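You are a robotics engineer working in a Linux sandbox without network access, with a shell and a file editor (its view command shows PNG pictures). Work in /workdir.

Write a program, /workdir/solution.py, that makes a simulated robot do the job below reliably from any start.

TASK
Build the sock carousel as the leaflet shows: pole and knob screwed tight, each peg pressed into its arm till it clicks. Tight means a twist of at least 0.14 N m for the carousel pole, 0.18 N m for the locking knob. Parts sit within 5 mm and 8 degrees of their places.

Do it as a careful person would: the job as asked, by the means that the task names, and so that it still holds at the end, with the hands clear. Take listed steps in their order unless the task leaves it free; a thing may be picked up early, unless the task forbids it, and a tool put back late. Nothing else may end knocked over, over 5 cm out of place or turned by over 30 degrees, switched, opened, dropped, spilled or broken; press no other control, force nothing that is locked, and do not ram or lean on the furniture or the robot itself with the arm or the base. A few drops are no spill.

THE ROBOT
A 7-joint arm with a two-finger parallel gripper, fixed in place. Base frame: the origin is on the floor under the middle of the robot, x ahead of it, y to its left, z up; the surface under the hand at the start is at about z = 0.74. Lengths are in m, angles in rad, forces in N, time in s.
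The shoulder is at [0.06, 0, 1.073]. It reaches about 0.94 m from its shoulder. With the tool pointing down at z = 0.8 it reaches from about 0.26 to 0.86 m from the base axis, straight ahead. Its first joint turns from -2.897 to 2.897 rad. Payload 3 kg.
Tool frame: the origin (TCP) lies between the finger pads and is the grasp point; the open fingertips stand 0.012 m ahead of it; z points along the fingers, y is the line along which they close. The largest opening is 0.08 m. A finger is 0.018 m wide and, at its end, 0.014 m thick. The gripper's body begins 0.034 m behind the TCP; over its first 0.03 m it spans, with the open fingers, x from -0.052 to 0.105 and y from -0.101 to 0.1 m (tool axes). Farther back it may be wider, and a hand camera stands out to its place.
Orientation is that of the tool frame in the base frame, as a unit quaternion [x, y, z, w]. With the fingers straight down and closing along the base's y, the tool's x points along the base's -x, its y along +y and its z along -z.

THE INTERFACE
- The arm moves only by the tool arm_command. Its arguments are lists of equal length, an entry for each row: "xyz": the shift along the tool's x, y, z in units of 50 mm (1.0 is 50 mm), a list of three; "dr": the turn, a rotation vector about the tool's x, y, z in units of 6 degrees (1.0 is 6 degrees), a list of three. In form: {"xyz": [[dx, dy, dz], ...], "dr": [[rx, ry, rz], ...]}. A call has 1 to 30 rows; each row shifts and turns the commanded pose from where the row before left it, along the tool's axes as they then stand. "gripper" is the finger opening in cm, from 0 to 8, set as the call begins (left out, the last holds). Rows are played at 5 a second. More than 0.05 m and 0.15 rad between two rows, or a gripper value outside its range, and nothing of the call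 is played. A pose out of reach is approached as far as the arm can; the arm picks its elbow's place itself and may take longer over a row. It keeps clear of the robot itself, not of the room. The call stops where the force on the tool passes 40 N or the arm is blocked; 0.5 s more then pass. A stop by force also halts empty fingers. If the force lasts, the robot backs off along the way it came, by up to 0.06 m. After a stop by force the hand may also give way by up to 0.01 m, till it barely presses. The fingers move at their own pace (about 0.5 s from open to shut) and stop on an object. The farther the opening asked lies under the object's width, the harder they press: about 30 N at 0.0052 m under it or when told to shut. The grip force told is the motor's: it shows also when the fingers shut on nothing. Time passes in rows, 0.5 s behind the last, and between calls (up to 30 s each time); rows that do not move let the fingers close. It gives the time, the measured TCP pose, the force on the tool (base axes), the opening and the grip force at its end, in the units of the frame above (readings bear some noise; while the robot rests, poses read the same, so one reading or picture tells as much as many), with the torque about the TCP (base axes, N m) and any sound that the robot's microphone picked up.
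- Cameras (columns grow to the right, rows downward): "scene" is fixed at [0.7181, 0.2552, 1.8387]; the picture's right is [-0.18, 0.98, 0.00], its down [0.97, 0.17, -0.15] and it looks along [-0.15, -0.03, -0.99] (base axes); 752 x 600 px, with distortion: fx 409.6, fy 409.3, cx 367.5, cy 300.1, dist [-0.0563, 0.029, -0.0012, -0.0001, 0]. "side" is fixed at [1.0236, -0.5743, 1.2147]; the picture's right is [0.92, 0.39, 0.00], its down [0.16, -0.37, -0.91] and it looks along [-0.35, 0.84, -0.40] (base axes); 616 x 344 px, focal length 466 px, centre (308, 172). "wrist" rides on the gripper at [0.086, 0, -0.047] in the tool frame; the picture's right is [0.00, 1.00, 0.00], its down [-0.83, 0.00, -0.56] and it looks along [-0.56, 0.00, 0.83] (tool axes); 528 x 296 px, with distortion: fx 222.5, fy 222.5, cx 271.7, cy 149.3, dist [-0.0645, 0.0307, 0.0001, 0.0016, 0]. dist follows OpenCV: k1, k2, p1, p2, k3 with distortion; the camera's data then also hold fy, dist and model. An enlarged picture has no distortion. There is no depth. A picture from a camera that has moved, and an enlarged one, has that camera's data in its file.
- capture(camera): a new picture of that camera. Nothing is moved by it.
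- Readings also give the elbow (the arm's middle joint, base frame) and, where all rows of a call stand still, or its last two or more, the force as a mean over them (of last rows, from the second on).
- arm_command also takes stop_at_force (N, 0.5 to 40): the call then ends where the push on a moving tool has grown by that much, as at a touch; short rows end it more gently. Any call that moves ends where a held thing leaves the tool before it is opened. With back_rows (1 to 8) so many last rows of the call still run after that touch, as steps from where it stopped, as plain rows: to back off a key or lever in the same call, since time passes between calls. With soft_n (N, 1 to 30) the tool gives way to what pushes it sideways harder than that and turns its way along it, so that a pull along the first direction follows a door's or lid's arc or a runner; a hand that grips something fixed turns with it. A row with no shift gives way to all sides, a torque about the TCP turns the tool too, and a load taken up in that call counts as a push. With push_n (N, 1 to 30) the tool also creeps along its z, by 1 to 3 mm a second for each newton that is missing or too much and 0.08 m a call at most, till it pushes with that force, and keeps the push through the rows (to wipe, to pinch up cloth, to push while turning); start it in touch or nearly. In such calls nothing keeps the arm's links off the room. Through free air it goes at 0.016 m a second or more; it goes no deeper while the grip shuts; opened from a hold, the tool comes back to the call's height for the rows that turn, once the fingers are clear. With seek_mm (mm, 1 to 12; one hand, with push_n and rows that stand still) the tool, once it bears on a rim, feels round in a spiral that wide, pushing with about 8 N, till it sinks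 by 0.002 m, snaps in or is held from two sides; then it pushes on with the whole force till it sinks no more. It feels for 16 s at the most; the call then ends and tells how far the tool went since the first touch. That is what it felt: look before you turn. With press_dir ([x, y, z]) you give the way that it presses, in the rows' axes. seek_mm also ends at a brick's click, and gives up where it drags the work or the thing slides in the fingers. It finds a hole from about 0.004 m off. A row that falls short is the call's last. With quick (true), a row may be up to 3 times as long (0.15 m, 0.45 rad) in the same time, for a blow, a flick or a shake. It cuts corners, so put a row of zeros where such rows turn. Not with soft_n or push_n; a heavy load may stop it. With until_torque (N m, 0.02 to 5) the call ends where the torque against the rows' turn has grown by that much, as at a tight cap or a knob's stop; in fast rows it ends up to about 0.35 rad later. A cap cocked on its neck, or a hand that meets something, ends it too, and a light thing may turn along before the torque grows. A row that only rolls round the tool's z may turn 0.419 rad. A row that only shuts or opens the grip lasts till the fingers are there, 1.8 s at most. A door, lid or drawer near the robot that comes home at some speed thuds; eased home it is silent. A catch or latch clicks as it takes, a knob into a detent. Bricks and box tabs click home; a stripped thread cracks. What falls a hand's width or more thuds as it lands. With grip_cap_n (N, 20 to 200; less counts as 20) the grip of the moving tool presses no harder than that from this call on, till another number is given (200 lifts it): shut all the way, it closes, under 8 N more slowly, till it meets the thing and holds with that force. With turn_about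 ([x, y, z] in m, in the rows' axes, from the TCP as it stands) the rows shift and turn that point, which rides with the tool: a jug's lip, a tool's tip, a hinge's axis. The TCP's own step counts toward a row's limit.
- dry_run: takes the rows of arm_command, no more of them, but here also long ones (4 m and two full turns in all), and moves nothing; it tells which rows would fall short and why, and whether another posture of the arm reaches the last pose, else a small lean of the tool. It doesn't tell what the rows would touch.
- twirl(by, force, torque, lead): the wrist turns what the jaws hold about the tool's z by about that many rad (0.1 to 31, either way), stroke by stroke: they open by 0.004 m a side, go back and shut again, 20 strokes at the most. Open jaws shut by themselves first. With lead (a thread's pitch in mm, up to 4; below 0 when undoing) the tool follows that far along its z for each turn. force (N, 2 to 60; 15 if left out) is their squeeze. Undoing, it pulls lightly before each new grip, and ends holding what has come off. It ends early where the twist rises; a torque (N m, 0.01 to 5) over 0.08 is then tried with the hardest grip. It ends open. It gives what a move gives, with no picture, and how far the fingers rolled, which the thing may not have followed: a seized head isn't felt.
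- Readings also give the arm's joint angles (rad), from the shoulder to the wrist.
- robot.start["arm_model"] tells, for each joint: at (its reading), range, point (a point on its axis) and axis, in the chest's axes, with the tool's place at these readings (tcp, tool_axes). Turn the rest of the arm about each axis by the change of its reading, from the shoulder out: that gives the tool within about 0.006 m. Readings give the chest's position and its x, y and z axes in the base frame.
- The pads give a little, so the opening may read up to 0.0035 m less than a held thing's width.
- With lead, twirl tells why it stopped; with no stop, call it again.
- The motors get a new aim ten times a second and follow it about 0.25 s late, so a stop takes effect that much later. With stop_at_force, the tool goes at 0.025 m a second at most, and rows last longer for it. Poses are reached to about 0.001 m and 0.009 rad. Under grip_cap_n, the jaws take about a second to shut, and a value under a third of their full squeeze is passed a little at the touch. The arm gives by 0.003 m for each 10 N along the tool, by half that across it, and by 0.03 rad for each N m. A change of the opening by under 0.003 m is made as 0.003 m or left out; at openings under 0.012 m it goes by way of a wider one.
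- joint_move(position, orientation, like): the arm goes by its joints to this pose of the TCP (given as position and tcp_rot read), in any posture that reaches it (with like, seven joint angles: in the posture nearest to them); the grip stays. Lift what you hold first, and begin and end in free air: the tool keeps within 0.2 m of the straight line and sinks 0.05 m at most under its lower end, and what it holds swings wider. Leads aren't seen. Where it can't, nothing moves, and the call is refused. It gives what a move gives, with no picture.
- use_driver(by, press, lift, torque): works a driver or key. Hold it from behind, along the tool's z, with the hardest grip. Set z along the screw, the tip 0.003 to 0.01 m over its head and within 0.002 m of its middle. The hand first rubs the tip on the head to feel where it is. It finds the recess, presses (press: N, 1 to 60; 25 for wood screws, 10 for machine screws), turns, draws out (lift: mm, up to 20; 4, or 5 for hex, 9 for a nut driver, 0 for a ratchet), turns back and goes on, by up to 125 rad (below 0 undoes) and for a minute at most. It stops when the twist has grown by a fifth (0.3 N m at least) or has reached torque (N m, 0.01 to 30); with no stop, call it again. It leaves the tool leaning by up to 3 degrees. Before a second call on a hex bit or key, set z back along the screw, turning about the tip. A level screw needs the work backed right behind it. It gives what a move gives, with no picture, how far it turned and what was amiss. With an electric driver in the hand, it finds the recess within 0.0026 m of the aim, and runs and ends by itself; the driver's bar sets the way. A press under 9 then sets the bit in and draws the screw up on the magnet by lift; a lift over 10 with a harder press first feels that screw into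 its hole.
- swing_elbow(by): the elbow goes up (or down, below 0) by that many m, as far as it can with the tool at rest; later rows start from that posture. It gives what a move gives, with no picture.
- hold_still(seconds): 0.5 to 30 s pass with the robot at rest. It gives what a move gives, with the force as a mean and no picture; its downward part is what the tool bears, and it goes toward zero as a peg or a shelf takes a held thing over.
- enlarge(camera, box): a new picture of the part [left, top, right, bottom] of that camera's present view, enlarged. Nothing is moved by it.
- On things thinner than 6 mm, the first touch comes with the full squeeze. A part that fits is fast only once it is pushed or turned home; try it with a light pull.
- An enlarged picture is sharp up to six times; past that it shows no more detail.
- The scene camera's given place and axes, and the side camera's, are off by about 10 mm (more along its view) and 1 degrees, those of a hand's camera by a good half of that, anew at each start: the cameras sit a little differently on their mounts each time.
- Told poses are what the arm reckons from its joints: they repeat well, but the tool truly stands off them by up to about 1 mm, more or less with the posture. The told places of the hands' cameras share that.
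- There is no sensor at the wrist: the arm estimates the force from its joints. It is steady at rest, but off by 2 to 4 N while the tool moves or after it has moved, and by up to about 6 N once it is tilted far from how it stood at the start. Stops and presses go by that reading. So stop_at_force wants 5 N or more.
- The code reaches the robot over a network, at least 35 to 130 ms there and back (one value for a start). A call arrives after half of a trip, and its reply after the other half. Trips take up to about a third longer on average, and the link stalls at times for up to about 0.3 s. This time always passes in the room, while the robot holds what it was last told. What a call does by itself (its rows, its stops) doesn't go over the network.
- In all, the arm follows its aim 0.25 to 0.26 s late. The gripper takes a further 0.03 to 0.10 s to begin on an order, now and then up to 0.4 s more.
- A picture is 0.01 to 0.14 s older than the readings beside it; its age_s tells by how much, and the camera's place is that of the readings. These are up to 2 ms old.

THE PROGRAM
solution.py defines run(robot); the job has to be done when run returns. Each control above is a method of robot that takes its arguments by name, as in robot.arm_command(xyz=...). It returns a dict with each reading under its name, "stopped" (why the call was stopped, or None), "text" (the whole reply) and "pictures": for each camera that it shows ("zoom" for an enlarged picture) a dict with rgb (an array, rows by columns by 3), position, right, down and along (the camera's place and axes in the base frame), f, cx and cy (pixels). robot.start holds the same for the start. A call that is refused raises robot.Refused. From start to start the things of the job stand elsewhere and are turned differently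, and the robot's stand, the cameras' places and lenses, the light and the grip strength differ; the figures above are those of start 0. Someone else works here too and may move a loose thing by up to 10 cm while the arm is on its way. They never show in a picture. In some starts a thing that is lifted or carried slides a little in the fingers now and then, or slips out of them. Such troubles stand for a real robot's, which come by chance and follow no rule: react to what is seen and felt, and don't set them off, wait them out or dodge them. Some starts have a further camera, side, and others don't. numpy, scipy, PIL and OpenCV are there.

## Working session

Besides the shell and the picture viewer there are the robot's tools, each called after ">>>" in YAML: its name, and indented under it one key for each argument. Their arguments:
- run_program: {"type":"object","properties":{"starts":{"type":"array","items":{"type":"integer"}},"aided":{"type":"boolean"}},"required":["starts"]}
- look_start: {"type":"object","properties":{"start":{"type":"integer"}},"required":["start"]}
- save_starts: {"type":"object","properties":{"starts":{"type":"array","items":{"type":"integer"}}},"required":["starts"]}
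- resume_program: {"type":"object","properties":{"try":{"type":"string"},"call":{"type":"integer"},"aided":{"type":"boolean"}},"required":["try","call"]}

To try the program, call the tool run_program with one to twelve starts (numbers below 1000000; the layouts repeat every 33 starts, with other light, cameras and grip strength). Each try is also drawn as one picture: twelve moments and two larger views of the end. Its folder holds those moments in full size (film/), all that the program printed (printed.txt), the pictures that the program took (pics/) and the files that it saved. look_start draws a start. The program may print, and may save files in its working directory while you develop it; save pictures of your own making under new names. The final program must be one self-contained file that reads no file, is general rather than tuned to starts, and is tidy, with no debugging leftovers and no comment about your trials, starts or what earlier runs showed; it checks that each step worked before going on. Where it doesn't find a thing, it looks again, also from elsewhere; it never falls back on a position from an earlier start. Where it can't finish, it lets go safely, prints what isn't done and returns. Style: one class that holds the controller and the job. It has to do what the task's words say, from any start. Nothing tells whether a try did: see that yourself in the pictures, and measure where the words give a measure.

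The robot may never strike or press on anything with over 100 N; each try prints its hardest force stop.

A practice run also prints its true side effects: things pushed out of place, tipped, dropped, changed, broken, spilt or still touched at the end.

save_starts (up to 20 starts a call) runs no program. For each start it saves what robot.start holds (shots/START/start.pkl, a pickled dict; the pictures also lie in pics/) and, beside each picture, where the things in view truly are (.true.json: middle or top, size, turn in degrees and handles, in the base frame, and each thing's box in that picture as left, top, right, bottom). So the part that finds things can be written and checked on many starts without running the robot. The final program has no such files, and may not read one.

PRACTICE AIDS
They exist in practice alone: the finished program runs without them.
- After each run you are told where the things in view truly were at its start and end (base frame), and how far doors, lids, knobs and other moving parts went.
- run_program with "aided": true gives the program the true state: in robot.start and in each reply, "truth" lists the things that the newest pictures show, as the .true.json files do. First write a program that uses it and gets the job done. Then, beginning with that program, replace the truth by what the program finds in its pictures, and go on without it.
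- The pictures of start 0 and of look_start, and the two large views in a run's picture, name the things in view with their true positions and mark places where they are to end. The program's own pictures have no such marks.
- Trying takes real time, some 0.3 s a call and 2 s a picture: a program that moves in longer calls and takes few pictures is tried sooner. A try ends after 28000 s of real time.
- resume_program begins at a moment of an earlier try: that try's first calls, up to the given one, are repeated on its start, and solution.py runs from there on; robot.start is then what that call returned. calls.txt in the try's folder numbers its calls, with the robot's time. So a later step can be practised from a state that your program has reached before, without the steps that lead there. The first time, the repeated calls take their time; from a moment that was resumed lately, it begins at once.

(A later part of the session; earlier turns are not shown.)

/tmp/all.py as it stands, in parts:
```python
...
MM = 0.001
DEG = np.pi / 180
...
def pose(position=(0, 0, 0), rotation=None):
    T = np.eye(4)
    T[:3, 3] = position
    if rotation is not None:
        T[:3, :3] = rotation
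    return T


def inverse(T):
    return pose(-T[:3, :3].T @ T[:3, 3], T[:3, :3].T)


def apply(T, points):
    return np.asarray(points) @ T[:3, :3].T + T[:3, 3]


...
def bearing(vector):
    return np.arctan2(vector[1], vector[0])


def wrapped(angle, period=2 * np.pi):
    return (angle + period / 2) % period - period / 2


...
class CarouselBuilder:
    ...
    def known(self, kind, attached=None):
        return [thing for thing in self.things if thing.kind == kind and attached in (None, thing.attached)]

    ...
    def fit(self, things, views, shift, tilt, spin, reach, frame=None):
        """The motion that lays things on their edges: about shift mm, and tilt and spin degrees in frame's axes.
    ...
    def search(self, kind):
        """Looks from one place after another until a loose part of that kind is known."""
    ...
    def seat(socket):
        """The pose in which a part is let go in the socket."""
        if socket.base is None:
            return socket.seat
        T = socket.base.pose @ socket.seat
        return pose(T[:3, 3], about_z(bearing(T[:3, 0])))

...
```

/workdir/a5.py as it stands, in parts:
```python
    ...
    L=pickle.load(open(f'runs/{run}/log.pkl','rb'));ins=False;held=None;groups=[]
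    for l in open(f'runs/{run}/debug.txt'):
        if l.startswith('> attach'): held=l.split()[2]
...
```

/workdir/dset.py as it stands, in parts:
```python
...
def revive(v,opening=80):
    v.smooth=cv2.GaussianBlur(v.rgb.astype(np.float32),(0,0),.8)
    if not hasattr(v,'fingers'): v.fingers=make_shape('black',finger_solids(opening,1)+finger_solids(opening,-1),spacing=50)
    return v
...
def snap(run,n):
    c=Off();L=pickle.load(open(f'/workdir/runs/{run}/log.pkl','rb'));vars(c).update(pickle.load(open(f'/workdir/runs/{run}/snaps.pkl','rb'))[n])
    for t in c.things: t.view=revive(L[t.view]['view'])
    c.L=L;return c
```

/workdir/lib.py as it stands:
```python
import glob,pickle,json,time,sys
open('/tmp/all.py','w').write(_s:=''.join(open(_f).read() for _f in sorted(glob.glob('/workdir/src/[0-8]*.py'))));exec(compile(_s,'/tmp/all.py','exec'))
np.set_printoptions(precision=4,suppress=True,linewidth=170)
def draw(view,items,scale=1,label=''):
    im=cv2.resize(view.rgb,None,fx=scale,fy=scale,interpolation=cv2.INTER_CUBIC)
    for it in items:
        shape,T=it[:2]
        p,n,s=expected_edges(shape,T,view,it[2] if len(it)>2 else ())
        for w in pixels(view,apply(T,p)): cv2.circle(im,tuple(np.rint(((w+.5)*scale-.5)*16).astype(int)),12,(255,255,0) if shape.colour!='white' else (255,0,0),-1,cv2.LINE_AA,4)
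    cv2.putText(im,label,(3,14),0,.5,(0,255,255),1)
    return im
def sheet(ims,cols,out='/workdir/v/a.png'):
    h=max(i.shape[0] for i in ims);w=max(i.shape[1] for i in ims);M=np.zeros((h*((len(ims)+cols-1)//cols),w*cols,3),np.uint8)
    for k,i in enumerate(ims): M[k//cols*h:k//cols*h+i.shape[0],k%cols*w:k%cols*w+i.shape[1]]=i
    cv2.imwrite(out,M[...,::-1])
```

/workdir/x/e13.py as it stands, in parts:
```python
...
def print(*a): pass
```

```bash
cd /workdir && cat src/55_see.py; cat x/dev.py; cat mk.sh ed.py
```

```text
    # ------------------------------------------------------------ seeing

    def look(self, target, half_width):
        """An enlarged picture from the wrist camera that shows about half_width to each side of target."""
        seen, size = apply(inverse(self.tool @ self.mount @ self.camera_error), target), self.wide.size
        half = np.clip(self.wide.f * half_width / max(seen[2], 0.01) * size / size[1], size / 12, size / 2)
        centre = np.clip(pixels(self.wide, seen), half, size - half)
        reply = self.robot.enlarge(camera='wrist', box=[int(edge) for edge in (*(centre - half), *(centre + half))])
        view = make_view(reply['pictures']['zoom'])
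        view.fingers = self.fingers()
        return view

    def fingers(self):
        opening = self.reply['opening'] / MM
        return make_shape('black', finger_solids(opening, 1) + finger_solids(opening, -1), spacing=50)

    def camera(self, view):
        return view.told @ self.camera_error

    def bodies(self, view, things):
        """The fingers and the things as shapes posed in the camera's axes."""
        into = inverse(self.camera(view))
        return [(view.fingers, inverse(self.mount @ self.camera_error))] + [(SHAPES[t.kind], into @ t.pose) for t in things]

    def view_from(self, target, distance, direction=-Z, like=None):
        """Takes the camera to where it sees target, past what is held, from about that distance and direction."""
        sight, tools, costs = self.mount[:3, :3] @ unit((0.4 if self.held else 0, -0.08, 1)), [], []
        like, weight = (self.aim, 0.08) if like is None else (like, 1.5)
        for azimuth, pitch, part in itertools.product(np.arange(0, 360, 20) * DEG, np.arange(-10, 65, 10) * DEG, (1, 0.85, 1.2)):
            axes = facing_down(azimuth, pitch)
            tools.append(pose(target - axes @ (part * distance * sight + self.mount[:3, 3]), axes))
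            costs.append(3 * angle_between(axes @ sight, direction) ** 2 + 0.3 * (part != 1)
                         + weight * np.linalg.norm(turn_between(like, tools[-1])) ** 2)
        joints, strains = best_postures(tools, 48)
        costs, obstacles = 2 * strains + costs + self.whim(len(costs)), self.obstacles()
        costs[self.above_ground(np.array(tools), np.vstack([self.load(), hand_corners(0.08)])) < 0.04] = np.inf
        for k in np.argsort(costs)[:np.isfinite(costs).sum()]:
            if self.leeway(tools[k], obstacles, joints[k]) > 0.02:
                return self.travel(tools[k])
        raise RuntimeError('there is no place to look from')

    def in_sight(self, base, tool):
        """Whether the camera would see the base well from that tool pose, past the fingers and their load. Of an arm, only the ring counts."""
        view = Record(**{**vars(self.wide), 'told': tool @ self.mount, 'fingers': self.fingers()})
        bodies = self.bodies(view, [Record(kind=self.held.kind, pose=tool @ self.held.in_hand), *self.others(base, self.held), base])
        points = expected_edges(*bodies[-1], view, bodies[:-1])[0]
        if base.kind != 'arm':
            return len(points) > 25
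        steep = unit(view.told[:3, 3] - apply(base.pose, RING_RADIUS * X))[2] > 0.6
        return steep and (points[:, 0] > RING_RADIUS - 12 * MM).sum() > 20

    def fit(self, things, views, shift, tilt, spin, reach, frame=None):
        """The motion that lays things on their edges: about shift mm, and tilt and spin degrees in frame's axes.

        A peg's roll about its own axis shows in its outline but matters to nothing else, so it is left out.
        """
        frame = pose(self.middle(things[0])) if frame is None else frame
        pairs = list(itertools.product(things, views))
        chains = [(inverse(self.camera(view)), inverse(frame) @ thing.pose) for thing, view in pairs]
        shapes = OUTLINES if overturned(things[0]) or things[0] is self.held and self.held.kind == 'arm' else SHAPES
        sightings = [(shapes[thing.kind], view, self.bodies(view, self.others(thing))) for thing, view in pairs]
        sigma = [*np.broadcast_to(shift, 3) * MM, *np.broadcast_to(tilt, 2) * DEG, spin * DEG]

        def rolled(roll, play):
            def place(x):
                moved, own = nudged(frame, x), pose(rotation=about_z(roll * DEG + x[6]))
                return [into @ moved @ rest @ own for into, rest in chains]
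            return align(sightings, place, sigma + [play * DEG], reach * MM)

        rolls = [(roll, 20) for roll in (5, 50, 90, 130)] if things[0].kind == 'peg' else [(0, 0.01)]
        result = max(itertools.starmap(rolled, rolls), key=lambda option: option.match)
        result.motion = nudged(frame, result.values) @ inverse(frame)
        return result

    def fit_resting(self, thing, views, slack):
        """Refits a thing that stands or lies somewhere and is known to about slack mm."""
        if thing.kind in FIXTURES:
            result = self.fit([thing], views, (slack, slack, 0.1), 0.01, 0.01 if thing.kind == 'foot' else 0.4 * slack, 2 * slack)
        elif lying(thing):
            result = self.fit([thing], views, (slack, slack, 3), 3 if thing.kind == 'pole' else 7, 2 * slack, 1.5 * slack)
        else:
            result = self.fit_standing(thing, views, slack)
        thing.pose = result.motion @ thing.pose
        if lying(thing) and thing.kind != 'arm':
            axis = thing.pose[:3, 2]
            thing.pose = pose(thing.pose[:3, 3], about_z(bearing(axis)) @ turn(angle_between(axis, Z) * Y))
        return result

    def fit_standing(self, thing, views, slack):
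        """Fits a part as standing flat on the ground, unless it fits much better as propped on something."""
        before, spin = thing.pose, {'hub': 25, 'arm': slack, 'peg': 30}.get(thing.kind, 0.01)
        level = before[2, 3] if thing.kind == 'peg' else min(self.ground(self.middle(thing)[None])[0], TABLE + 0.02)
        thing.pose = flat = pose((*before[:2, 3], level), about_z(bearing(before[:3, 0])))
        result = self.fit([thing], views, (slack, slack, 0.5), 1, spin, 1.5 * slack)
        if result.match < 0.85 and result.count > 25 and thing.kind in ('hub', 'arm', 'knob'):
            thing.pose = before
            propped = self.fit([thing], views, (slack, slack, 6), 8, spin, 2 * slack)
            if propped.match > max(0.65, result.match + 0.13):
                return propped
            thing.pose = flat
        return result

    def support(self, view, thing, sign, depth):
        """Which share of a thing is in sight, and how much of that has its colour."""
        stance = STANCES[thing.kind][0]
        points = apply(inverse(self.camera(view)) @ thing.pose @ inverse(stance.rest), stance.inner)
        found, seen = probe(view, sign, depth, points)
        return seen.mean(), 1.0 if thing.kind == 'pole' else found[seen, 0].sum() / max(seen.sum(), 1)

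    def observe(self, view, kinds=SEARCH_ORDER):
        """Refits the loose things of these kinds that the view shows, forgets those that are gone and adds new ones."""
        for tray in self.known('peg tray') if self.carousel() else ():
            self.track(tray, view)
        signs = {kind: evidence(view, kind, self.camera(view)) for kind in kinds}
        sought = [thing for thing in self.things if thing.kind in kinds and not thing.attached and thing is not self.held]
        depth = depth_map(view, self.bodies(view, self.others(*sought)))
        doubtful = []
        for thing in sought:
            trust = self.confirm(view, thing, signs[thing.kind], depth)
            if trust > 0.75:
                depth = self.covered(view, depth, thing)
            else:
                self.things = self.others(thing)
                doubtful.append((trust, thing))
        for kind in kinds:
            while len(self.known(kind)) < PART_COUNTS.get(kind, 1):
                thing = self.discover(view, kind, signs[kind], depth)
                if not thing:
                    break
                thing.misses = next((old.misses for _, old in doubtful if old.kind == kind), [])
                self.things.append(thing)
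                depth = self.covered(view, depth, thing)
        for trust, thing in doubtful:
            rivals = self.known(thing.kind)
            if len(rivals) < PART_COUNTS.get(thing.kind, 1) and all(np.linalg.norm(self.middle(t) - self.middle(thing)) > 0.012 for t in rivals):
                if trust > 0.5:
                    self.things.append(thing)
                else:
                    self.forget(thing)

    def track(self, tray, view, slack=1.5):
        """Keeps up with a tray that may have been shifted. Returns whether the view shows enough of it."""
        before = tray.pose
        for slack, least_count in ((slack, 50), (8, 150)):
            result = self.fit_resting(tray, [view], slack)
            if result.match > 0.55 and result.count > least_count:
                return True
            tray.pose = before
        return False

    def confirm(self, view, thing, sign, depth):
        """Refits a thing to a new view. Returns the trust in it, 0 to 1."""
        if self.support(view, thing, sign, depth)[0] < 0.4:
            return 1.0
        before = thing.pose
        result = self.fit_resting(thing, [view], 4)
        if result.count < 15:
            thing.pose = before
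            return 1.0
        match = self.refine_lying(thing, view, result.match) if lying(thing) else result.match
        thing.view = view
        return min(match, 0.3 + 2 * self.support(view, thing, sign, depth)[1])

    def refine_lying(self, thing, view, match):
        """Betters a lying thing's fit: from other tilts while it is poor, then with its last view if that agrees. Returns the match."""
        best = first = thing.pose
        pivot = pose(SHAPES[thing.kind].cloud.mean(0))
        for tilt in (0, -9 * DEG, 9 * DEG):
            if 0.55 < match < 0.9:
                thing.pose = first @ pivot @ pose(rotation=turn(tilt * Y)) @ inverse(pivot)
                other = self.fit_resting(thing, [view], 4).match
                match, best = (other, thing.pose) if other > match else (match, best)
        thing.pose = best
        if np.any(self.fit_resting(thing, [thing.view, view], 2).matches < (0.65, match - 0.1)):
            thing.pose = best
        return match

    def covered(self, view, depth, thing):
        """The depth map with the thing's own pixels set so that they count for nothing else."""
        own = depth_map(view, self.bodies(view, [thing])[1:])
        return np.where(own < np.minimum(depth + 0.02, 9), 0, depth)

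    def discover(self, view, kind, sign, depth):
        """The thing of that kind that best explains what is left unexplained in the view, if any does."""
        camera, best = self.camera(view), None
        stances = STANCES[kind] if kind in self.fallen else STANCES[kind][:1]
        guesses = [guess for stance in stances for guess in spot(view, camera, sign, depth, stance, self.ground)]
        if kind == 'pole':
            guesses += spot_standing_pole(view, camera, depth, self.ground)
        for tray, x in itertools.product(self.known('peg tray'), RACK_HOLES) if kind == 'peg' else ():
            peg = Record(kind=kind, pose=tray.pose @ pose(np.array([x, RACK_LINE, 7]) * MM))
            share, coloured = self.support(view, peg, sign, depth)
            guesses.append((coloured * (share > 0.15), peg.pose))
        guesses = sorted((guess for guess in guesses if self.plausible(Record(kind=kind, pose=guess[1]))), key=lambda guess: -guess[0])
        if guesses and kind == 'peg tray':
            guesses.insert(1, (guesses[0][0], guesses[0][1] @ pose(rotation=about_z(np.pi))))
        least_score, least_match, least_merit, least_share = PROOF[kind]
        for score, T in guesses[:5 * len(stances)]:
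            if score < max(least_score, guesses[0][0] - 0.25):
                break
            thing = Record(kind=kind, pose=T, attached=False, view=view, misses=[])
            result = self.fit_resting(thing, [view], 8 if kind in FIXTURES else 3)
            share, coloured = self.support(view, thing, sign, depth)
            thing.match, thing.merit = result.match, score + result.match
            sound = result.match > least_match and thing.merit > least_merit and share > least_share and coloured > 0.45
            if sound and result.count > 8 and (best is None or thing.merit > best.merit):
                best = thing
        if best and lying(best):
            self.refine_lying(best, view, best.match)
        return best

    def plausible(self, thing):
        """Whether a thing is near the others, and a part within reach. Much looks like an arm, but an arm does not roll far."""
        middle = self.middle(thing)
        apart = min((np.linalg.norm((middle - other.pose[:3, 3])[:2]) for other in self.things if other.kind in FIXTURES[:3]), default=0)
        if thing.kind == 'arm':
            by_leaflet = [apply(inverse(leaflet.pose), middle) for leaflet in self.known('leaflet')]
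            return apart < 0.3 and not any(abs(x) < 0.22 and abs(y) < 0.1 for x, y, _ in by_leaflet)
        return apart < 0.8 and (thing.kind in FIXTURES or np.linalg.norm(middle[:2]) < 1.05)

    def survey(self):
        """Finds the trays, the foot and the leaflet, calibrates the camera and looks over the parts."""
        self.things, angle = [], bearing(self.tool[:3, 3])
        self.move(shifted(self.aim, max(0, TABLE + 0.44 - self.aim[2, 3]) * Z))
        for offset, distance in ((0, 0.72), (0, 0.75), (25, 0.56), (-15, 0.85), (-25, 0.56), (15, 0.85), (55, 0.68), (-55, 0.68)):
            for thing in self.things + self.known('leaflet') + self.known('foot'):
                angle = bearing(thing.pose[:3, 3])
            way = heading(np.clip(angle + offset * DEG, -85 * DEG, 85 * DEG))
            self.view_from(distance * way + TABLE * Z, 0.6, unit((distance - 0.4) * way - 0.53 * Z))
            self.observe(self.look(distance * way + TABLE * Z, 1), [kind for kind in FIXTURES if not self.known(kind)])
            if len(self.things) == len(FIXTURES):
                break
        if not all(self.known(kind) for kind in ('foot', 'peg tray', 'arm tray')):
            raise RuntimeError('the foot and the trays were not all found')
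        foot = self.known('foot')[0]
        self.calibrate(foot)
        for thing in self.others(foot):
            self.fit_resting(thing, [thing.view], 6)
        for tray in self.known('arm tray') + self.known('peg tray'):
            self.look_over(tray)
        self.add_to_carousel(foot)

    def look_over(self, tray):
        """Measures a tray from above, and finds the parts in and round it."""
        self.view_from(tray.pose[:3, 3], 0.38)
        view = self.look(tray.pose[:3, 3], 0.22)
        if not self.track(tray, view, 4) and self.failures < 3:
            raise RuntimeError(f'the {tray.kind} is not seen in its place')
        for leaflet in self.known('leaflet'):
            self.fit_resting(leaflet, [leaflet.view, view], 3)
        self.observe(view)

    def calibrate(self, foot):
        """Finds how the wrist camera truly sits, from views of the foot with the hand turned and raised differently."""
        centre, views, seen = foot.pose[:3, 3], [], []
        for azimuth, height, aside in ((130, 0.19, 0.05), (130, 0.08, 0), (230, 0.08, 0), (230, 0.19, -0.05), (330, 0.19, 0), (330, 0.08, 0)):
            axes = facing_down(bearing(centre) + azimuth * DEG)
            self.travel(pose(centre + height * Z + aside * axes[:, 1], axes))
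            views.append(self.look(centre + 0.025 * Z, 0.48 * height))
            for slack in (15, 5):
                foot.pose = self.fit([foot], views[-1:], slack, 0.01, 0.01, 2 * slack).motion @ foot.pose
            seen.append(apply(inverse(self.camera(views[-1])), foot.pose[:3, 3]))

        def place(x):
            """x holds the camera's error, the foot's offset, and the arm's own error in each view."""
            return [inverse(nudged(view.told, x)) @ pose(centre + (x[6], x[7], 0) + off) for view, off in zip(views, x[8:].reshape(-1, 3))]

        sigma = np.array([0.006] * 3 + [0.008] * 3 + [0.02] * 2 + [0.0005] * 18)
        values = least_squares(lambda x: np.append((np.array(place(x))[:, :3, 3] - seen) / MM, x / sigma), 0 * sigma, x_scale=sigma).x
        for reach in (3 * MM, 2 * MM):
            result = align([(SHAPES['foot'], view, self.bodies(view, [])) for view in views], place, sigma, reach, values)
            values = result.values
        if result.matches.min() < 0.6:
            raise RuntimeError('the views of the foot do not agree')
        self.camera_error = nudged(np.eye(4), values)
        foot.pose = pose(centre + (values[6], values[7], 0))

    def search(self, kind):
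        """Looks from one place after another until a loose part of that kind is known."""
        pegs, arms, foot = (self.known(name)[0].pose for name in ('peg tray', 'arm tray', 'foot'))
        places = [(pegs[:3, 3], unit(pegs[:3, :3] @ way)) for way in ((0, 1, -1.2), (0.6, -0.6, -1), (-0.6, -0.6, -1))]
        places += [(T[:3, 3], -Z) for T in (arms, foot, pegs)]
        places += [(foot[:3, 3] + 0.3 * heading(angle), -Z) for angle in np.arange(6) * np.pi / 3]
        for _ in range(len(places) + 1):
            if self.known(kind, False):
                return
            if self.last_seen is None:
                target, direction = places[self.searches % len(places)]
                self.searches += 1
            else:
                target, direction = np.append(self.last_seen[:2], TABLE), -Z
            self.grip(0.08)
            try:
                self.view_from(target, 0.36, direction)
                self.observe(self.look(target, 0.24))
            finally:
                self.last_seen = None
        if not self.known(kind, False):
            raise RuntimeError(f'no {kind} is to be seen')


# ---- development wrapper (not part of the final program)
import pickle,time,copy
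np.set_printoptions(precision=4,suppress=True,linewidth=170)
_dbg=open('debug.txt','w')
def dbg(*a): print(*a,file=_dbg,flush=True)
class Counted:
    def __init__(self,r): self.r=r;self.n=0;self.start=r.start;self.Refused=r.Refused
    def __getattr__(self,k):
        def f(**a): self.n+=1;return getattr(self.r,k)(**a)
        return f
class Dev(CarouselBuilder):
    def __init__(self,robot):
        self.log=[];self.errors=[];self.quiet=False;self.calls=0;self.truth=robot.start.get('truth')
        super().__init__(Counted(robot));self.snaps={}
    def snap(self,why):
        d={k:v for k,v in vars(self).items() if k not in('robot','log','snaps','errors','missing')};d['reply']={k:v for k,v in self.reply.items() if k!='pictures'}
        memo={}
        for t in self.things:
            if getattr(t,'view',None) is not None: memo[id(t.view)]=t.view.n
        self.snaps[self.robot.n]=copy.deepcopy(d,memo);dbg('@ %d %s'%(self.robot.n,why))
    def advance(self):
        self.snap('advance %s %d'%(self.missing()[0],self.failures));return super().advance()
    def restore(self,folder,n):
        self.log,snaps=pickle.load(open(folder+'/log.pkl','rb')),pickle.load(open(folder+'/snaps.pkl','rb'));vars(self).update(snaps[n])
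        if hasattr(self,'robot'): self.robot.n=n
        for t in self.things:
            t.view=self.log[t.view]['view'];t.view.smooth=cv2.GaussianBlur(t.view.rgb.astype(np.float32),(0,0),.8)
    def note(self,r):
        super().note(r)
        if r.get('truth'): self.truth=r['truth']
        known=('time_s','position','tcp_rot','wrist_','opening','grasp_force','joint','elbow','chest','mean force','stops so far')
        extra=[l[:110] for l in r['text'].split('\n') if l and not l.startswith(known)]
        self.calls+=1;dbg('   .%d'%self.robot.n,r['time_s'],np.round(np.array(r['position'])*1e3,1),'F',r['wrist_force'],'Mz',r['wrist_torque'][2],'o',r['opening'],'q',np.round(self.joints,1).tolist(),*extra)
        return r
    def look(self,target,half):
        v=super().look(target,half);v.n=len(self.log);v.fits=[]
        w=copy.copy(v);w.smooth=None;self.log.append(dict(view=w,error=self.camera_error,tool=self.tool,truth=self.truth,things=[(t.kind,t.pose) for t in self.things]));dbg('look',v.n);return v
    def fit(self,things,views,*a,**k):
        r=super().fit(things,views,*a,**k);T=r.motion@things[0].pose
        if not self.quiet: dbg('  fit',things[0].kind,[v.n for v in views],'match',np.round(r.matches,2),'n',r.count,np.round(r.values[:3]*1e3,1),np.round(r.values[3:]/DEG,1),'at',np.round(T[:3,3]*1e3,1),'tilt %.1f'%(np.arccos(min(1,T[2,2]))/DEG))
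        if not self.quiet: views[-1].fits+=[(t.kind,inverse(self.camera(views[-1]))@r.motion@t.pose,r.match) for t in things]
        return r
    def discover(self,view,*a):
        self.quiet=True;t=super().discover(view,*a);self.quiet=False
        if t: dbg('  found',t.kind,np.round(self.middle(t)*1e3,1),'tilt %.0f merit %.2f'%(np.arccos(min(1,t.pose[2,2]))/DEG,t.merit));view.fits.append((t.kind,inverse(self.camera(view))@t.pose,t.merit))
        return t
    def plan(self,kind):
        p=super().plan(kind)
        if not p: dbg('  plan none',[np.round(self.middle(t)*1e3) for t in self.wanted(kind)]);return p
        T=p.path[0]
        dbg('  plan',kind,np.round(self.middle(p.thing)*1e3),'c%.1f slant %.0f lean %.0f w%.0f o%.0f'%(p.cost,np.arccos(-T[2,2])/DEG,np.arcsin(T[2,1])/DEG,p.width/MM,p.opening/MM),'rough' if p.rough else '','stage' if p.socket.base is None else '',len(p.path),'in_hand',np.round(p.in_hand[:3,3]*1e3,1));return p
    def plan_shove(self,kind):
        p=super().plan_shove(kind)
        if p: T=p.path[0];dbg('  plan shove',np.round(T[:3,3]*1e3),np.round((T-p.path[1])[:3,3]*1e3),'slant %.0f c%.1f'%(np.arccos(-T[2,2])/DEG,p.cost))
        return p
    def snug_up(self,knob):
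        b=self.hub_bearing();super().snug_up(knob);dbg('  snug %.1f'%(wrapped(self.hub_bearing()-b)/DEG))
    def calibrate(self,foot):
        super().calibrate(foot);dbg('  cal',np.round(self.camera_error[:3,3]*1e3,1),np.round(turn_between(np.eye(4),self.camera_error)/DEG,2),foot.pose[:3,3])
    def save(self):
        for e in self.log: e['view']=copy.copy(e['view']);e['view'].smooth=None
        for s in self.snaps.values(): s['wide'].smooth=s['wide'].rgb=None
        pickle.dump(self.log,open('log.pkl','wb'));pickle.dump(self.snaps,open('snaps.pkl','wb'))
def _trace(name):
    f=getattr(Dev,name)
    def g(self,*a,**k):
        dbg('>',name,*[x.kind if hasattr(x,'kind') else x for x in a if isinstance(x,(str,int,float)) or hasattr(x,'kind')]);t=time.process_time()
        try: return f(self,*a,**k)
        except Exception as e:
            if not hasattr(e,'told'): e.told=1;dbg('!',name,repr(e)[:200]);self.errors.append('%s@%d: %s'%(name,self.reply['time_s'],str(e)[:60]))
            raise
        finally:
            if time.process_time()-t>3: dbg('<',name,'cpu %.1f'%(time.process_time()-t))
    setattr(Dev,name,g)
for _n in 'travel jump view_from observe survey calibrate pick put_down attach insert release check_seated screw_pole tighten_pole twirl screw_knob snug_up press_peg locate_carousel plan plan_shove slide return_tray'.split():
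    if hasattr(Dev,_n): _trace(_n)
#!/bin/bash
cd /workdir; cat src/[0-8]*.py x/dev.py "$@" > solution.py
import glob
def rep(old,new):
    hits=[f for f in sorted(glob.glob('/workdir/src/*.py'))+['/workdir/x/dev.py'] if old in open(f).read()]
    assert len(hits)==1 and open(hits[0]).read().count(old)==1,(hits,old[:80])
    s=open(hits[0]).read();open(hits[0],'w').write(s.replace(old,new))
def fun(name,new):
    """replace a whole function or method"""
    import re
    for f in sorted(glob.glob('/workdir/src/*.py')):
        s=open(f).read();m=re.search(r'^( *)def %s\('%name,s,re.M)
        if not m: continue
        lines=s[m.start():].split('\n');n=1;ind=len(m.group(1))
        while n<len(lines) and (not lines[n].strip() or len(lines[n])-len(lines[n].lstrip())>ind): n+=1
        while not lines[n-1].strip(): n-=1
        open(f,'w').write(s[:m.start()]+'\n'.join(([new.strip('\n')] if new else [])+lines[n+(0 if new else 1):]));return
    raise KeyError(name)
```

```bash
cd /workdir && cat src/47_hand.py && cat src/10_geom.py && cat x/full.py res.sh
```

```text
# ---------------------------------------------------------------- the hand and its grasps

# Boxes (x, x, y, y, z, z in mm) in the tool's axes, mirrored in y. Those of the palm carry a small margin.
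PALM = np.reshape([(-25, 25, 0, 104, -50, -33.2), (-34, 34, 0, 104, -104, -48), (-54, 0, 0, 20, -88, -38),
                   (0, 108, 0, 26, -104, -33.2), (-50, 50, 0, 50, -240, -104)], (-1, 3, 2)) * MM
FINGER = np.reshape([(-8.8, 8.8, 0, 14, -6, 12), (-10.5, 10.5, 0, 20, -15, -6), (-10.5, 10.5, 0, 26.5, -34, -15)], (-1, 3, 2)) * MM
# Balls (x, y, z and radius in mm) round the wrist and the forearm, in the forearm's axes, and how far they may sway.
FOREARM = np.array([(0, 0, 0, 68), (0, 75, 0, 65), (0, 85, -70, 48), (0, 70, -140, 48), (0, 20, -210, 70), (0, 0, -290, 75)]) * MM
SWAY = np.array([0, 35, -35]) * MM
RELEASE, RETREAT, HOVER = 10 * MM, 45 * MM, 35 * MM
# Where parts are gripped: the point and the width in mm, and a cost.
SITES = {
    'pole': [((0, 0, 152), 12, 0), ((0, 0, 95), 22, 0.2), ((0, 0, 80), 22, 0.1), ((0, 0, 62), 22, 0.1),
             ((0, 0, 45), 22, 0.4), ((0, 0, 28), 22, 0.8), ((0, 0, 137), 12, 0.6)],
    'hub': [((0, 0, 35), 24, 0), ((0, 0, 17), 64, 0.8)],
    'arm': [((50, 0, 14), 7, 0), ((70, 0, 11), 7, 0.7), ((95, 0, 9), 7, 1.2)],
    'arm on its side': [((36, 0, 11), 22, 0), ((137, 0, 5), 10, 0.3)],
    'knob': [((0, 0, 19), 38, 0), ((0, 0, 1), 60.6, 2.0)],
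    'peg': [((0, 0, 52), 22, 0), ((0, 0, 37), 15.2, 1.0), ((0, 0, 24), 11, 1.2), ((0, 0, 10), 9, 1.6)],
}


def backed(tool, distance=RETREAT):
    return tool @ pose(-distance * Z)


def hand_distance(points, opening, cap):
    """How near points, given in the tool's axes, come to the hand: below zero inside it, and cap at most."""
    points, gap = np.column_stack([points[:, 0], np.abs(points[:, 1]), points[:, 2]]), cap
    for boxes in (*PALM[:, None], FINGER + [[0], [opening / 2], [0]]):
        (x0, y0, z0), (x1, y1, z1) = boxes[..., 0].min(0) - cap, boxes[..., 1].max(0) + cap
        near = points[(points[:, 2] > z0) & (points[:, 2] < z1) & (points[:, 1] < y1) & (points[:, 0] > x0) & (points[:, 0] < x1), None]
        if len(near):
            beyond = np.maximum(boxes[..., 0] - near, near - boxes[..., 1])
            gap = min(gap, (np.linalg.norm(np.maximum(beyond, 0), axis=2) + np.minimum(beyond.max(2), 0)).min())
    return gap


def inside_hand(points, openings):
    """Which of the points, given in the tool's axes, lie inside a hand with the matching opening."""
    x, y, z = np.ascontiguousarray(points.T)
    return np.any([(x0 < x) & (x < x1) & (y0 < side) & (side < y1) & (z0 < z) & (z < z1)
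                   for boxes, side in ((PALM, np.abs(y)), (FINGER, np.abs(y) - openings / 2))
                   for (x0, x1), (y0, y1), (z0, z1) in boxes], axis=0)


def hand_corners(opening):
    corners = np.vstack([block(*box) for box in (*PALM, *FINGER + [[0], [opening / 2], [0]])])
    return np.vstack([corners, corners * (1, -1, 1)])


def square_pinches(kind, T):
    """Where the jaws close squarely on a part at pose T: the point, the azimuth of the tool's x, the width and a cost."""
    level = abs(T[2, 2]) < 0.9
    along = bearing(T[:3, 2] if level and kind != 'arm' else T[:3, 0])
    sites = SITES['arm on its side' if kind == 'arm' and abs(T[2, 1]) > 0.7 else kind]
    return [(apply(T, np.array(site) * MM), along + skew * DEG, width * MM, cost)
            for site, width, cost in sites for skew in range(0, 180, 180 if level or kind == 'arm' else 15)]


def squaring(kind, T, jaws):
    """The turn, as a rotation vector, by which jaws that close along a direction square up a part at pose T."""
    own = jaws @ T[:3, :3]
    across = T[:3, :3] @ (own * ((np.abs(own) == np.abs(own).max()) if kind == 'arm' else (1, 1, 0)))
    return unit(np.cross(across, jaws)) * angle_between(across, jaws)


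def rough_pinches(kind, T):
    """Likewise for a lying peg that is only to be moved: end to end, or askew."""
    along, cloud = bearing(T[:3, 2]), apply(T, SHAPES[kind].cloud)
    point = T[:3, 3] + 30 * MM * heading(along) + 2 * MM * Z
    pinches = [(point, along + (90 + skew) * DEG, 60 * MM, 1.3 + 0.05 * abs(skew)) for skew in (0, 7, -7)]
    for (site, _, cost), skew in itertools.product(SITES[kind], (15, -15, 30, -30, 45, -45)):
        point, azimuth = apply(T, np.array(site) * MM), along + skew * DEG
        across = (cloud - point) @ about_z(azimuth)
        span = across[np.abs(across[:, 0]) < 10 * MM, 1]
        point += (span.max() + span.min()) / 2 * heading(azimuth + np.pi / 2)
        pinches.append((point, azimuth, np.ptp(span), cost / 3 + 0.8 + abs(skew) / 35))
    return pinches


def make_grasps(kind, T, rough):
    """Tool poses that close on a part at pose T, with the part's width, its pose once gripped, and a cost."""
    leans = (0, -10, 10) if rough else (0, -6, 6, -12, 12) if abs(T[2, 2]) < 0.9 or kind == 'arm' else (0,)
    slants = np.arange(-67.5, 68, 7.5) if abs(T[2, 2]) < 0.9 else np.arange(-90, 91, 15)
    backs = [(back, 0) for back in (0, 3, 6, 8.5, 10)]  # how far the TCP stays back along the fingers, and how far up
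    backs = np.array(backs + [(0, 6), (0, 10), (6, 5)] * rough)[:, ::-1 if kind == 'peg' and T[2, 2] > 0.9 else 1]
    middle, tools, rows = apply(T, SHAPES[kind].cloud.mean(0)), [], []
    askew = rough and kind == 'peg'
    pinches = (rough_pinches if askew else square_pinches)(kind, T)
    for (point, azimuth, width, cost), flip, lean in itertools.product(pinches, (0, np.pi), leans):
        leaning = turn(lean * DEG * heading(azimuth))
        twist = np.zeros(3) if askew else squaring(kind, T, leaning @ heading(azimuth + np.pi / 2))
        gripped = pose(point, turn(twist)) @ pose(-point) @ T
        cost += 8 * np.linalg.norm((point - middle)[:2]) + 3 * np.linalg.norm(twist)
        fan = np.tile(pose(point), (len(slants), len(backs), 1, 1))
        fan[..., :3, :3] = (leaning @ facing_down(azimuth + flip) @ turn(np.outer(slants * DEG, Y)))[:, None]
        fan[..., :3, 3] += (backs[:, 1:] * Z - backs[:, :1] * fan[..., :3, 2]) * MM
        tools.append(fan.reshape(-1, 4, 4))
        rows += [(width, gripped, cost + 0.004 * back ** 2) for back in backs.sum(1)] * len(slants)
    widths, gripped, costs = map(np.array, zip(*rows))
    return Record(tools=np.vstack(tools), widths=widths, gripped=gripped, costs=costs, rough=rough)


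def awkwardness(tools, most_lean=0.35):
    """A cost for tool poses that slant or whose jaws are not level. Infinite if unfit or plainly out of reach."""
    slant, lean = np.arccos(np.clip(-tools[:, 2, 2], -1, 1)), np.abs(tools[:, 2, 1])
    wrist = tools[:, :3, 3] - 0.207 * tools[:, :3, 2] - SHOULDER
    along = (wrist * tools[:, :3, 2]).sum(1)
    stretch = np.hypot(along, np.linalg.norm(wrist - along[:, None] * tools[:, :3, 2], axis=1) - 0.088)
    cost = 0.5 * slant ** 2 + 6 * np.maximum(slant - 60 * DEG, 0) + (lean / most_lean) ** 2
    return np.where((slant < 95 * DEG) & (lean < most_lean) & (stretch < 0.72), cost, np.inf)


def tightness(gap):
    return 0.15 * max(0, 5 - gap / MM)

# ---------------------------------------------------------------- poses

def pose(position=(0, 0, 0), rotation=None):
    T = np.eye(4)
    T[:3, 3] = position
    if rotation is not None:
        T[:3, :3] = rotation
    return T


def inverse(T):
    return pose(-T[:3, :3].T @ T[:3, 3], T[:3, :3].T)


def apply(T, points):
    return np.asarray(points) @ T[:3, :3].T + T[:3, 3]


def turn(rotation_vector):
    return Rotation.from_rotvec(rotation_vector).as_matrix()


def turn_between(A, B):
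    """The rotation vector that takes pose A's axes to pose B's, in A's axes."""
    return Rotation.from_matrix(A[:3, :3].T @ B[:3, :3]).as_rotvec()


def about_z(angle):
    angle = np.asarray(angle, float)
    R = np.zeros(angle.shape + (3, 3))
    R[..., 0, 0] = R[..., 1, 1] = np.cos(angle)
    R[..., 1, 0] = np.sin(angle)
    R[..., 0, 1] = -R[..., 1, 0]
    R[..., 2, 2] = 1
    return R


def unit(vector):
    vector = np.asarray(vector, float)
    return vector / np.maximum(np.linalg.norm(vector, axis=-1, keepdims=True), 1e-12)


def heading(angle):
    return np.array([np.cos(angle), np.sin(angle), 0.0])


def bearing(vector):
    return np.arctan2(vector[1], vector[0])


def wrapped(angle, period=2 * np.pi):
    return (angle + period / 2) % period - period / 2


def angle_between(a, b):
    return np.arccos(np.clip(unit(a) @ unit(b), -1, 1))


def least_turn(a, b):
    """The smallest rotation that takes direction a to direction b."""
    return turn(unit(np.cross(a, b)) * angle_between(a, b))


def shifted(T, shift):
    return pose(T[:3, 3] + shift, T[:3, :3])


def nudged(T, step):
    """T moved by step: a shift and a turn, both in T's own axes."""
    return T @ pose(step[:3], turn(step[3:6]))


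def facing_down(azimuth, pitch=0.0, roll=0.0):
    """Tool axes with x towards azimuth; a positive pitch swings the fingers that way."""
    return about_z(azimuth) @ np.diag([1.0, -1.0, -1.0]) @ turn(pitch * Y) @ turn(roll * X)

def run(robot):
    c=Dev(robot)
    try: c.build()
    finally:
        c.save();import resource;print('t %d cpu %.0f MB %d'%(c.reply['time_s'],time.process_time(),resource.getrusage(0).ru_maxrss/1024),len(c.errors),'; '.join(list(dict.fromkeys(c.errors))[:5]))
#!/bin/bash
# res.sh RUN CALL [steps]
cd /workdir; cat > /tmp/res.py <<F
def run(robot):
    robot.start.setdefault('pictures',{})['wrist']=dict(rgb=np.zeros((8,8,3),np.uint8),f=1,cx=1,cy=1,right=X,down=Y,along=Z,position=X)
    c=Dev(robot);c.restore('/workdir/runs/$1',$2);m=c.missing;stop=max(len(m())-${3:-99},0);c.missing=lambda:m()*(len(m())>stop)
    try: c.build()
    finally:
        c.save();print('t %d cpu %.0f'%(c.reply['time_s'],time.process_time()),len(c.errors),'; '.join(list(dict.fromkeys(c.errors))[:5]))
F
./mk.sh /tmp/res.py
```

```bash
cd /workdir && cat dset.py && ls runs | tail -25 && ls runs/051_start24 && grep -n "^@\|^!" runs/051_start24/debug.txt | tail -50
```

```text
from lib import *
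def load(s):
    d=pickle.load(open(f'/workdir/data/{s}.pkl','rb'))
    for e in d:
        v=make_view(e['pic']);e['view']=v
        e['cam']=v.told if e['name'].startswith('scene') else v.told@d[-1]['fix']
    return d
def get(d,name):
    r=[e for e in d if e['name']==name];return r[0] if r else None
def truth(d):
    th={}
    for e in d:
        for t in e['truth'] or []: th[(t['name'],tuple(t['centre']))]=t
    return list(th.values())
def alltruth(s):
    import ortho
    th={}
    for t in ortho.things(s)+truth(load(s)): th[(t['name'],tuple(np.round(t['centre'],2)))]=t
    return list(th.values())
MOUNT=pose([.0863,-.0003,-.0466],np.array([[0,1,0],[-.8269,0,-.5623],[-.5623,0,.8269]]).T)
class Off(CarouselBuilder):
    def __init__(self,err=np.eye(4)):
        self.fallen=set();self.things=[];self.sockets=[];self.held=None;self.failures=0;self.tray_home=None;self.early_tries=5;self.aim=pose((.5,.3,1.1),facing_down(np.pi));self.wide=Record(f=222.5,centre=np.array([271.,149]),size=np.array([528,296]));self.camera_error=err;self.mount=MOUNT
def revive(v,opening=80):
    v.smooth=cv2.GaussianBlur(v.rgb.astype(np.float32),(0,0),.8)
    if not hasattr(v,'fingers'): v.fingers=make_shape('black',finger_solids(opening,1)+finger_solids(opening,-1),spacing=50)
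    return v
CENTRE={'arm':(.083,0,.011),'pole':(0,0,.086),'peg':(0,0,.03),'hub':(0,0,.02),'knob':(0,0,.016),'foot':(0,0,.021),'leaflet':(0,0,.133),'arm tray':(0,0,.006),'peg tray':(0,0,.027)}
NAMES={'arm':'carousel arm','pole':'carousel pole','peg':'swivel peg','hub':'slotted hub','knob':'locking knob','foot':'weighted carousel foot','leaflet':'leaflet','arm tray':'arm tray','peg tray':'peg tray'}
def compare(kind,T,th):
    c=apply(T,CENTRE[kind]);cand=[t for t in th if NAMES[kind] in t['name']]
    if not cand: return 'notruth',0
    t=min(cand,key=lambda t:np.linalg.norm(c-t['centre']));d=(c-t['centre'])/MM
    tilt=np.arccos(T[2,2])/DEG;s='%s d%s'%(kind,np.round(d).astype(int).tolist())
    if kind in('arm','leaflet','arm tray','peg tray'): s+=' y%.0f'%wrapped(bearing(T[:3,0])/DEG-t['yaw'],180 if kind=='arm tray' else 360)
    if kind in('peg','pole'): s+=' t%.0f/%d'%(tilt,t['tilt'])
    return s,np.linalg.norm(d)
def fixtures(c,th):
    for k in FIXTURES:
        for t in th:
            if NAMES[k] in t['name']:
                T=pose(t['centre'][:2]+[TABLE],about_z(t['yaw']*DEG));c.things.append(Record(kind=k,pose=T,attached=False,view=None,failures=0));break
def snap(run,n):
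    c=Off();L=pickle.load(open(f'/workdir/runs/{run}/log.pkl','rb'));vars(c).update(pickle.load(open(f'/workdir/runs/{run}/snaps.pkl','rb'))[n])
    for t in c.things: t.view=revive(L[t.view]['view'])
    c.L=L;return c
045_start85
046_start106
047_start106
048_start106
049_start114
049_start115
049_start116
049_start117
049_start118
049_start132
049_start133
049_start134
049_start135
049_start136
050_start20
050_start21
050_start22
050_start23
050_start24
050_start25
050_start26
050_start27
050_start28
050_start29
051_start24
calls.txt
debug.txt
film
film.png
log.pkl
pics
printed.txt
snaps.pkl
solution.py
78:@ 19 advance pole 0
123:@ 42 advance pole 0
170:@ 78 advance hub 0
213:@ 99 advance arm 0
264:@ 122 advance arm 0
311:@ 146 advance arm 0
361:@ 170 advance arm 0
410:@ 194 advance arm 0
452:@ 215 advance knob 0
490:@ 232 advance knob 0
566:@ 274 advance peg 0
610:@ 294 advance peg 0
635:@ 307 advance peg 0
677:@ 326 advance peg 0
701:@ 338 advance peg 0
749:@ 359 advance peg 0
779:@ 371 advance peg 0
827:! insert RuntimeError('the peg does not go in')
829:@ 396 advance peg 1
857:! insert RuntimeError('the arm is not seen in its place')
858:@ 402 advance peg 2
900:! check_seated RuntimeError('the peg has not stayed in its place')
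901:@ 418 advance peg 3
957:@ 440 advance peg 0
977:@ 448 advance knob 0
1005:@ 461 advance peg 0
1022:! travel RuntimeError('the hand met something')
1025:@ 466 advance peg 1
1111:@ 500 advance peg 0
```

```bash
cd /workdir && cat > /tmp/t.py <<'E'
from dset import *
import sys,re,glob,os
for run in sys.argv[1:]:
    txt=open(f'runs/{run}/debug.txt').read()
    n=int(re.search(r'@ (\d+) advance peg 0',txt).group(1))
    c=snap(run,n)
    k=int(re.findall(r'^look (\d+)',txt[:txt.index(f'@ {n} advance')],re.M)[-1])
    view=revive(c.L[k]['view'])
    out=[]
    for arm in c.known('arm',True):
        r=c.fit([arm],[view],0.3,0.01,3,12,arm.pose@pose(25*MM*X))
        out.append('%.1f/%.2f/%d'%(r.values[5]/DEG,r.match,r.count))
    print(run,k,out)
E
OMP_NUM_THREADS=1 PYTHONPATH=$PYTHONPATH:. python3 /tmp/t.py 051_start24 049_start114 049_start115 049_start116 049_start117 049_start118 049_start132 049_start133 049_start134 049_start135 049_start136
```

```text
051_start24 64 ['0.2/0.91/35', '-0.7/1.00/29', '4.5/1.00/57', '0.3/1.00/52', '-0.0/0.94/65']
049_start114 66 ['2.7/1.00/39', '-0.5/1.00/40', '0.1/1.00/56', '0.1/1.00/56', '0.2/1.00/66']
049_start115 64 ['-0.4/1.00/31', '0.0/0.97/34', '0.5/1.00/53', '0.0/1.00/57', '-0.0/0.98/66']
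049_start116 69 ['-0.4/1.00/40', '2.4/0.97/40', '0.4/1.00/57', '0.4/1.00/57', '-0.9/1.00/67']
049_start117 71 ['-0.3/1.00/40', '1.1/1.00/39', '0.3/1.00/57', '-0.1/0.95/56', '-1.5/1.00/67']
049_start118 64 ['0.1/1.00/38', '1.3/1.00/42', '-0.3/1.00/53', '-0.3/1.00/59', '1.0/1.00/66']
049_start132 76 ['-1.4/1.00/37', '0.2/0.97/29', '0.9/1.00/58', '0.1/1.00/51', '-1.5/0.88/67']
049_start133 72 ['-0.3/0.97/38', '0.7/0.88/41', '-1.7/1.00/56', '-5.2/0.72/60', '0.2/1.00/67']
049_start134 68 ['-0.0/0.94/32', '-1.3/1.00/33', '0.6/1.00/53', '0.3/1.00/55', '-0.2/1.00/66']
049_start135 65 ['0.2/1.00/31', '-1.7/1.00/34', '4.2/1.00/55', '-0.0/0.98/56', '0.1/0.88/67']
049_start136 65 ['-0.3/1.00/42', '-0.3/0.95/37', '0.4/0.98/61', '0.3/1.00/52', '-0.0/0.91/66']
```

```bash
cd /workdir && cat > /tmp/t.py <<'E'
from dset import *
import sys,re,glob,os
for run in sys.argv[1:]:
  try:
    txt=open(f'runs/{run}/debug.txt').read()
    n=int(re.search(r'@ (\d+) advance peg 0',txt).group(1))
    c=snap(run,n)
    k=int(re.findall(r'^look (\d+)',txt[:txt.index(f'@ {n} advance')],re.M)[-1])
    view=revive(c.L[k]['view'])
    out=[];hub=c.known('hub',True)[0];dev=[];off=[];pre=[]
    for arm in c.known('arm',True):
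        pre.append(wrapped(bearing(arm.pose[:3,0])-bearing(hub.pose[:3,0]),72*DEG)/DEG)
        r=c.fit([arm],[view],0.5,0.01,3,12,arm.pose@pose(25*MM*X));T=r.motion@arm.pose
        dev.append(wrapped(bearing(T[:3,0])-bearing(hub.pose[:3,0]),72*DEG)/DEG)
        m=apply(inverse(c.seat(arm.socket))@T,(.083,0,0));off.append(m[1]*1e3)
    print(run,'before',np.round(pre,1),'after',np.round(dev,1),'mid off',np.round(off,1))
  except Exception as e: print(run,'-',repr(e)[:50])
E
OMP_NUM_THREADS=1 PYTHONPATH=$PYTHONPATH:. python3 /tmp/t.py $(cd runs; ls -d 04[4-9]_* 051_*)
```

```text
044_start106 - AttributeError("'NoneType' object has no attribute
045_start85 - AttributeError("'NoneType' object has no attribute
046_start106 - AttributeError("'NoneType' object has no attribute
047_start106 - FileNotFoundError(2, 'No such file or directory')
048_start106 - IndexError('list index out of range')
049_start114 before [-2.5  0.8 -0.1  0.2  0.1] after [0.2 0.3 0.1 0.3 0.4] mid off [-0.3  0.5  0.1  0.6  0.6]
049_start115 before [ 0.3 -0.2 -0.7 -0.4  0.1] after [-0.1 -0.2 -0.1 -0.4  0.2] mid off [-0.2 -0.4  0.  -0.6  0.1]
049_start116 before [ 0.1 -2.6 -0.1 -0.8  0.6] after [-0.3 -0.3  0.3 -0.3 -0.2] mid off [-0.3 -1.6  0.8 -0.7 -0. ]
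049_start117 before [ 0.  -1.3 -0.1  0.4  2.3] after [-0.2 -0.1  0.2  0.2  0.8] mid off [-0.4 -0.7  0.4  0.5  1.7]
049_start118 before [ 0.2 -0.2  0.3  0.5 -0.4] after [0.3 1.1 0.1 0.2 0.6] mid off [0.6 0.8 0.3 0.6 0.6]
049_start132 before [ 0.6 -0.3 -1.4  0.3  1.5] after [-0.7 -0.  -0.5  0.3  0.1] mid off [-0.6 -0.6 -1.3  0.4  0. ]
049_start133 before [ 0.1 -1.2  1.2  2.7  0.1] after [-0.3 -0.5 -0.5 -2.3  0.2] mid off [-0.5 -1.3  0.1 -0.9  0.1]
049_start134 before [-0.1  1.2 -0.4 -0.1  0.4] after [-0.1 -0.1  0.2  0.1  0.3] mid off [-0.3  0.   0.5  0.3  0.5]
049_start135 before [ 0.5  2.6 -3.8  0.2  0. ] after [0.8 0.9 0.5 0.1 0.3] mid off [ 1.   2.1 -0.5  0.   0.2]
049_start136 before [ 0.5  0.5 -0.  -0.   0.5] after [0.3 0.2 0.5 0.2 0.6] mid off [0.7 0.1 0.6 0.1 0.5]
051_start24 before [ 0.2  0.1 -3.6 -0.3  0.3] after [ 0.4 -0.6  0.7  0.   0.3] mid off [ 0.4 -0.9 -0.2 -0.3  0.4]
```

```bash
cd /workdir && sed -n 75,124p src/30_shapes.py; ls runs/050_start22; cat runs/050_start22/printed.txt; ls start0/pics shots | head -30
```

```text
    solids += [block((-117, 117), (near, far), (47.5, 54)), lathe((4, 4), (4, 14), centre=(70, 105), count=8)]
    solids += [block((side * 117, side * 113.4), (near, far), (4, 47.5)) for side in (1, -1)]
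    rims = [rim([(-117, near, 54), (117, near, 54), (117, far, 54), (-117, far, 54)])]
    rims += [rim(circle(8, 54, (x, RACK_LINE), 16)[::-1]) for x in RACK_HOLES]
    return make_shape('green', solids, rims, floor=4.5)


def leaflet_shape():
    face = np.vstack([block((-210, 210), (-96.5, -93), (0,)), block((-210, 210), (39, 42.5), (265,))])
    return make_shape('white', [face], spacing=8)


def finger_solids(opening, side):
    """One finger in the tool's axes, for an opening in mm."""
    tip = block((-8.8, 8.8), (0, 14), (-6, 12))
    pad = block((-8.8, 8.8), (0, 9), (-16, -6))
    shank = np.vstack([block((-10.5, 10.5), (7, 15), (-6,)), block((-10.5, 10.5), (13, 26.5), (-24, -35))])
    return [(points + (0, opening / 2, 0)) * (1, side, 1) for points in (tip, pad, shank)]


RING_RADIUS = 137.4 * MM
RACK_LINE, RACK_HOLES = -104.8, (-100, -50, 0, 50, 100)
SHAPES = {
    'arm tray': tray_shape(110, False),
    'peg tray': tray_shape(124.6, True),
    'leaflet': leaflet_shape(),
    'foot': make_shape('white', [lathe((80, 0), (80, 10), (78, 12), (20, 20), count=90), lathe((19, 20), (14.1, 30)),
                                 lathe((4, 30), (4, 41), (3, 42))], [rim(circle(14.1, 30)), rim(circle(3, 42))], spacing=5),
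    'pole': make_shape('white', [lathe((13, 0), (13, 16), (11, 19)), lathe((11, 19), (11, 111)),
                                 lathe((11, 111), (16, 117), (16, 121.3)), lathe((6, 121.3), (6, 161.3)),
                                 lathe((4, 161.3), (4, 171), (3, 172))]),
    'hub': hub_shape(),
    'arm': arm_shape(),
    'knob': make_shape('pink', [lathe((30.3, 0), (30.3, 2.3), (19, 6)), lathe((19, 6), (19, 25.5), (17.2, 28), (9, 31), (1, 32))]),
    'peg': make_shape('pink', [lathe((11, 46.5), (11, 55.8), (10.3, 57), (6, 59.4), (1, 60)), lathe((7.6, 35.5), (7.6, 46.5)),
                               np.vstack([block((-5.8, 5.8), (-4, 4), (10.6, 35.5)), block((-3.6, 3.6), (-4, 4), (0,))])],
                      [rim(circle(11, 46.5)), rim(circle(7.6, 35.5))]),
}
# Shadows blur the outline of a hub or an arm that stands on something; otherwise it counts.
OUTLINES = {**SHAPES, 'arm': Record(**{**vars(SHAPES['arm']), 'outlined': True}), 'hub': Record(**{**vars(SHAPES['hub']), 'rims': []})}


def lying(thing):
    return thing.pose[2, 2] < 0.9


def overturned(thing):
    """Whether a part has to be set upright before it can go on."""
    return lying(thing) and thing.kind in ('hub', 'arm', 'knob')

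calls.txt
film
film.png
pics
printed.txt
solution.py
The carousel is built.
shots:
0
1
10
11
12
13
14
15
16
17
18
19
2
24
3
4
5
6
7
8
9

start0/pics:
000_scene.json
000_scene.png
000_side.json
000_side.png
000_wrist.json
000_wrist.png
```

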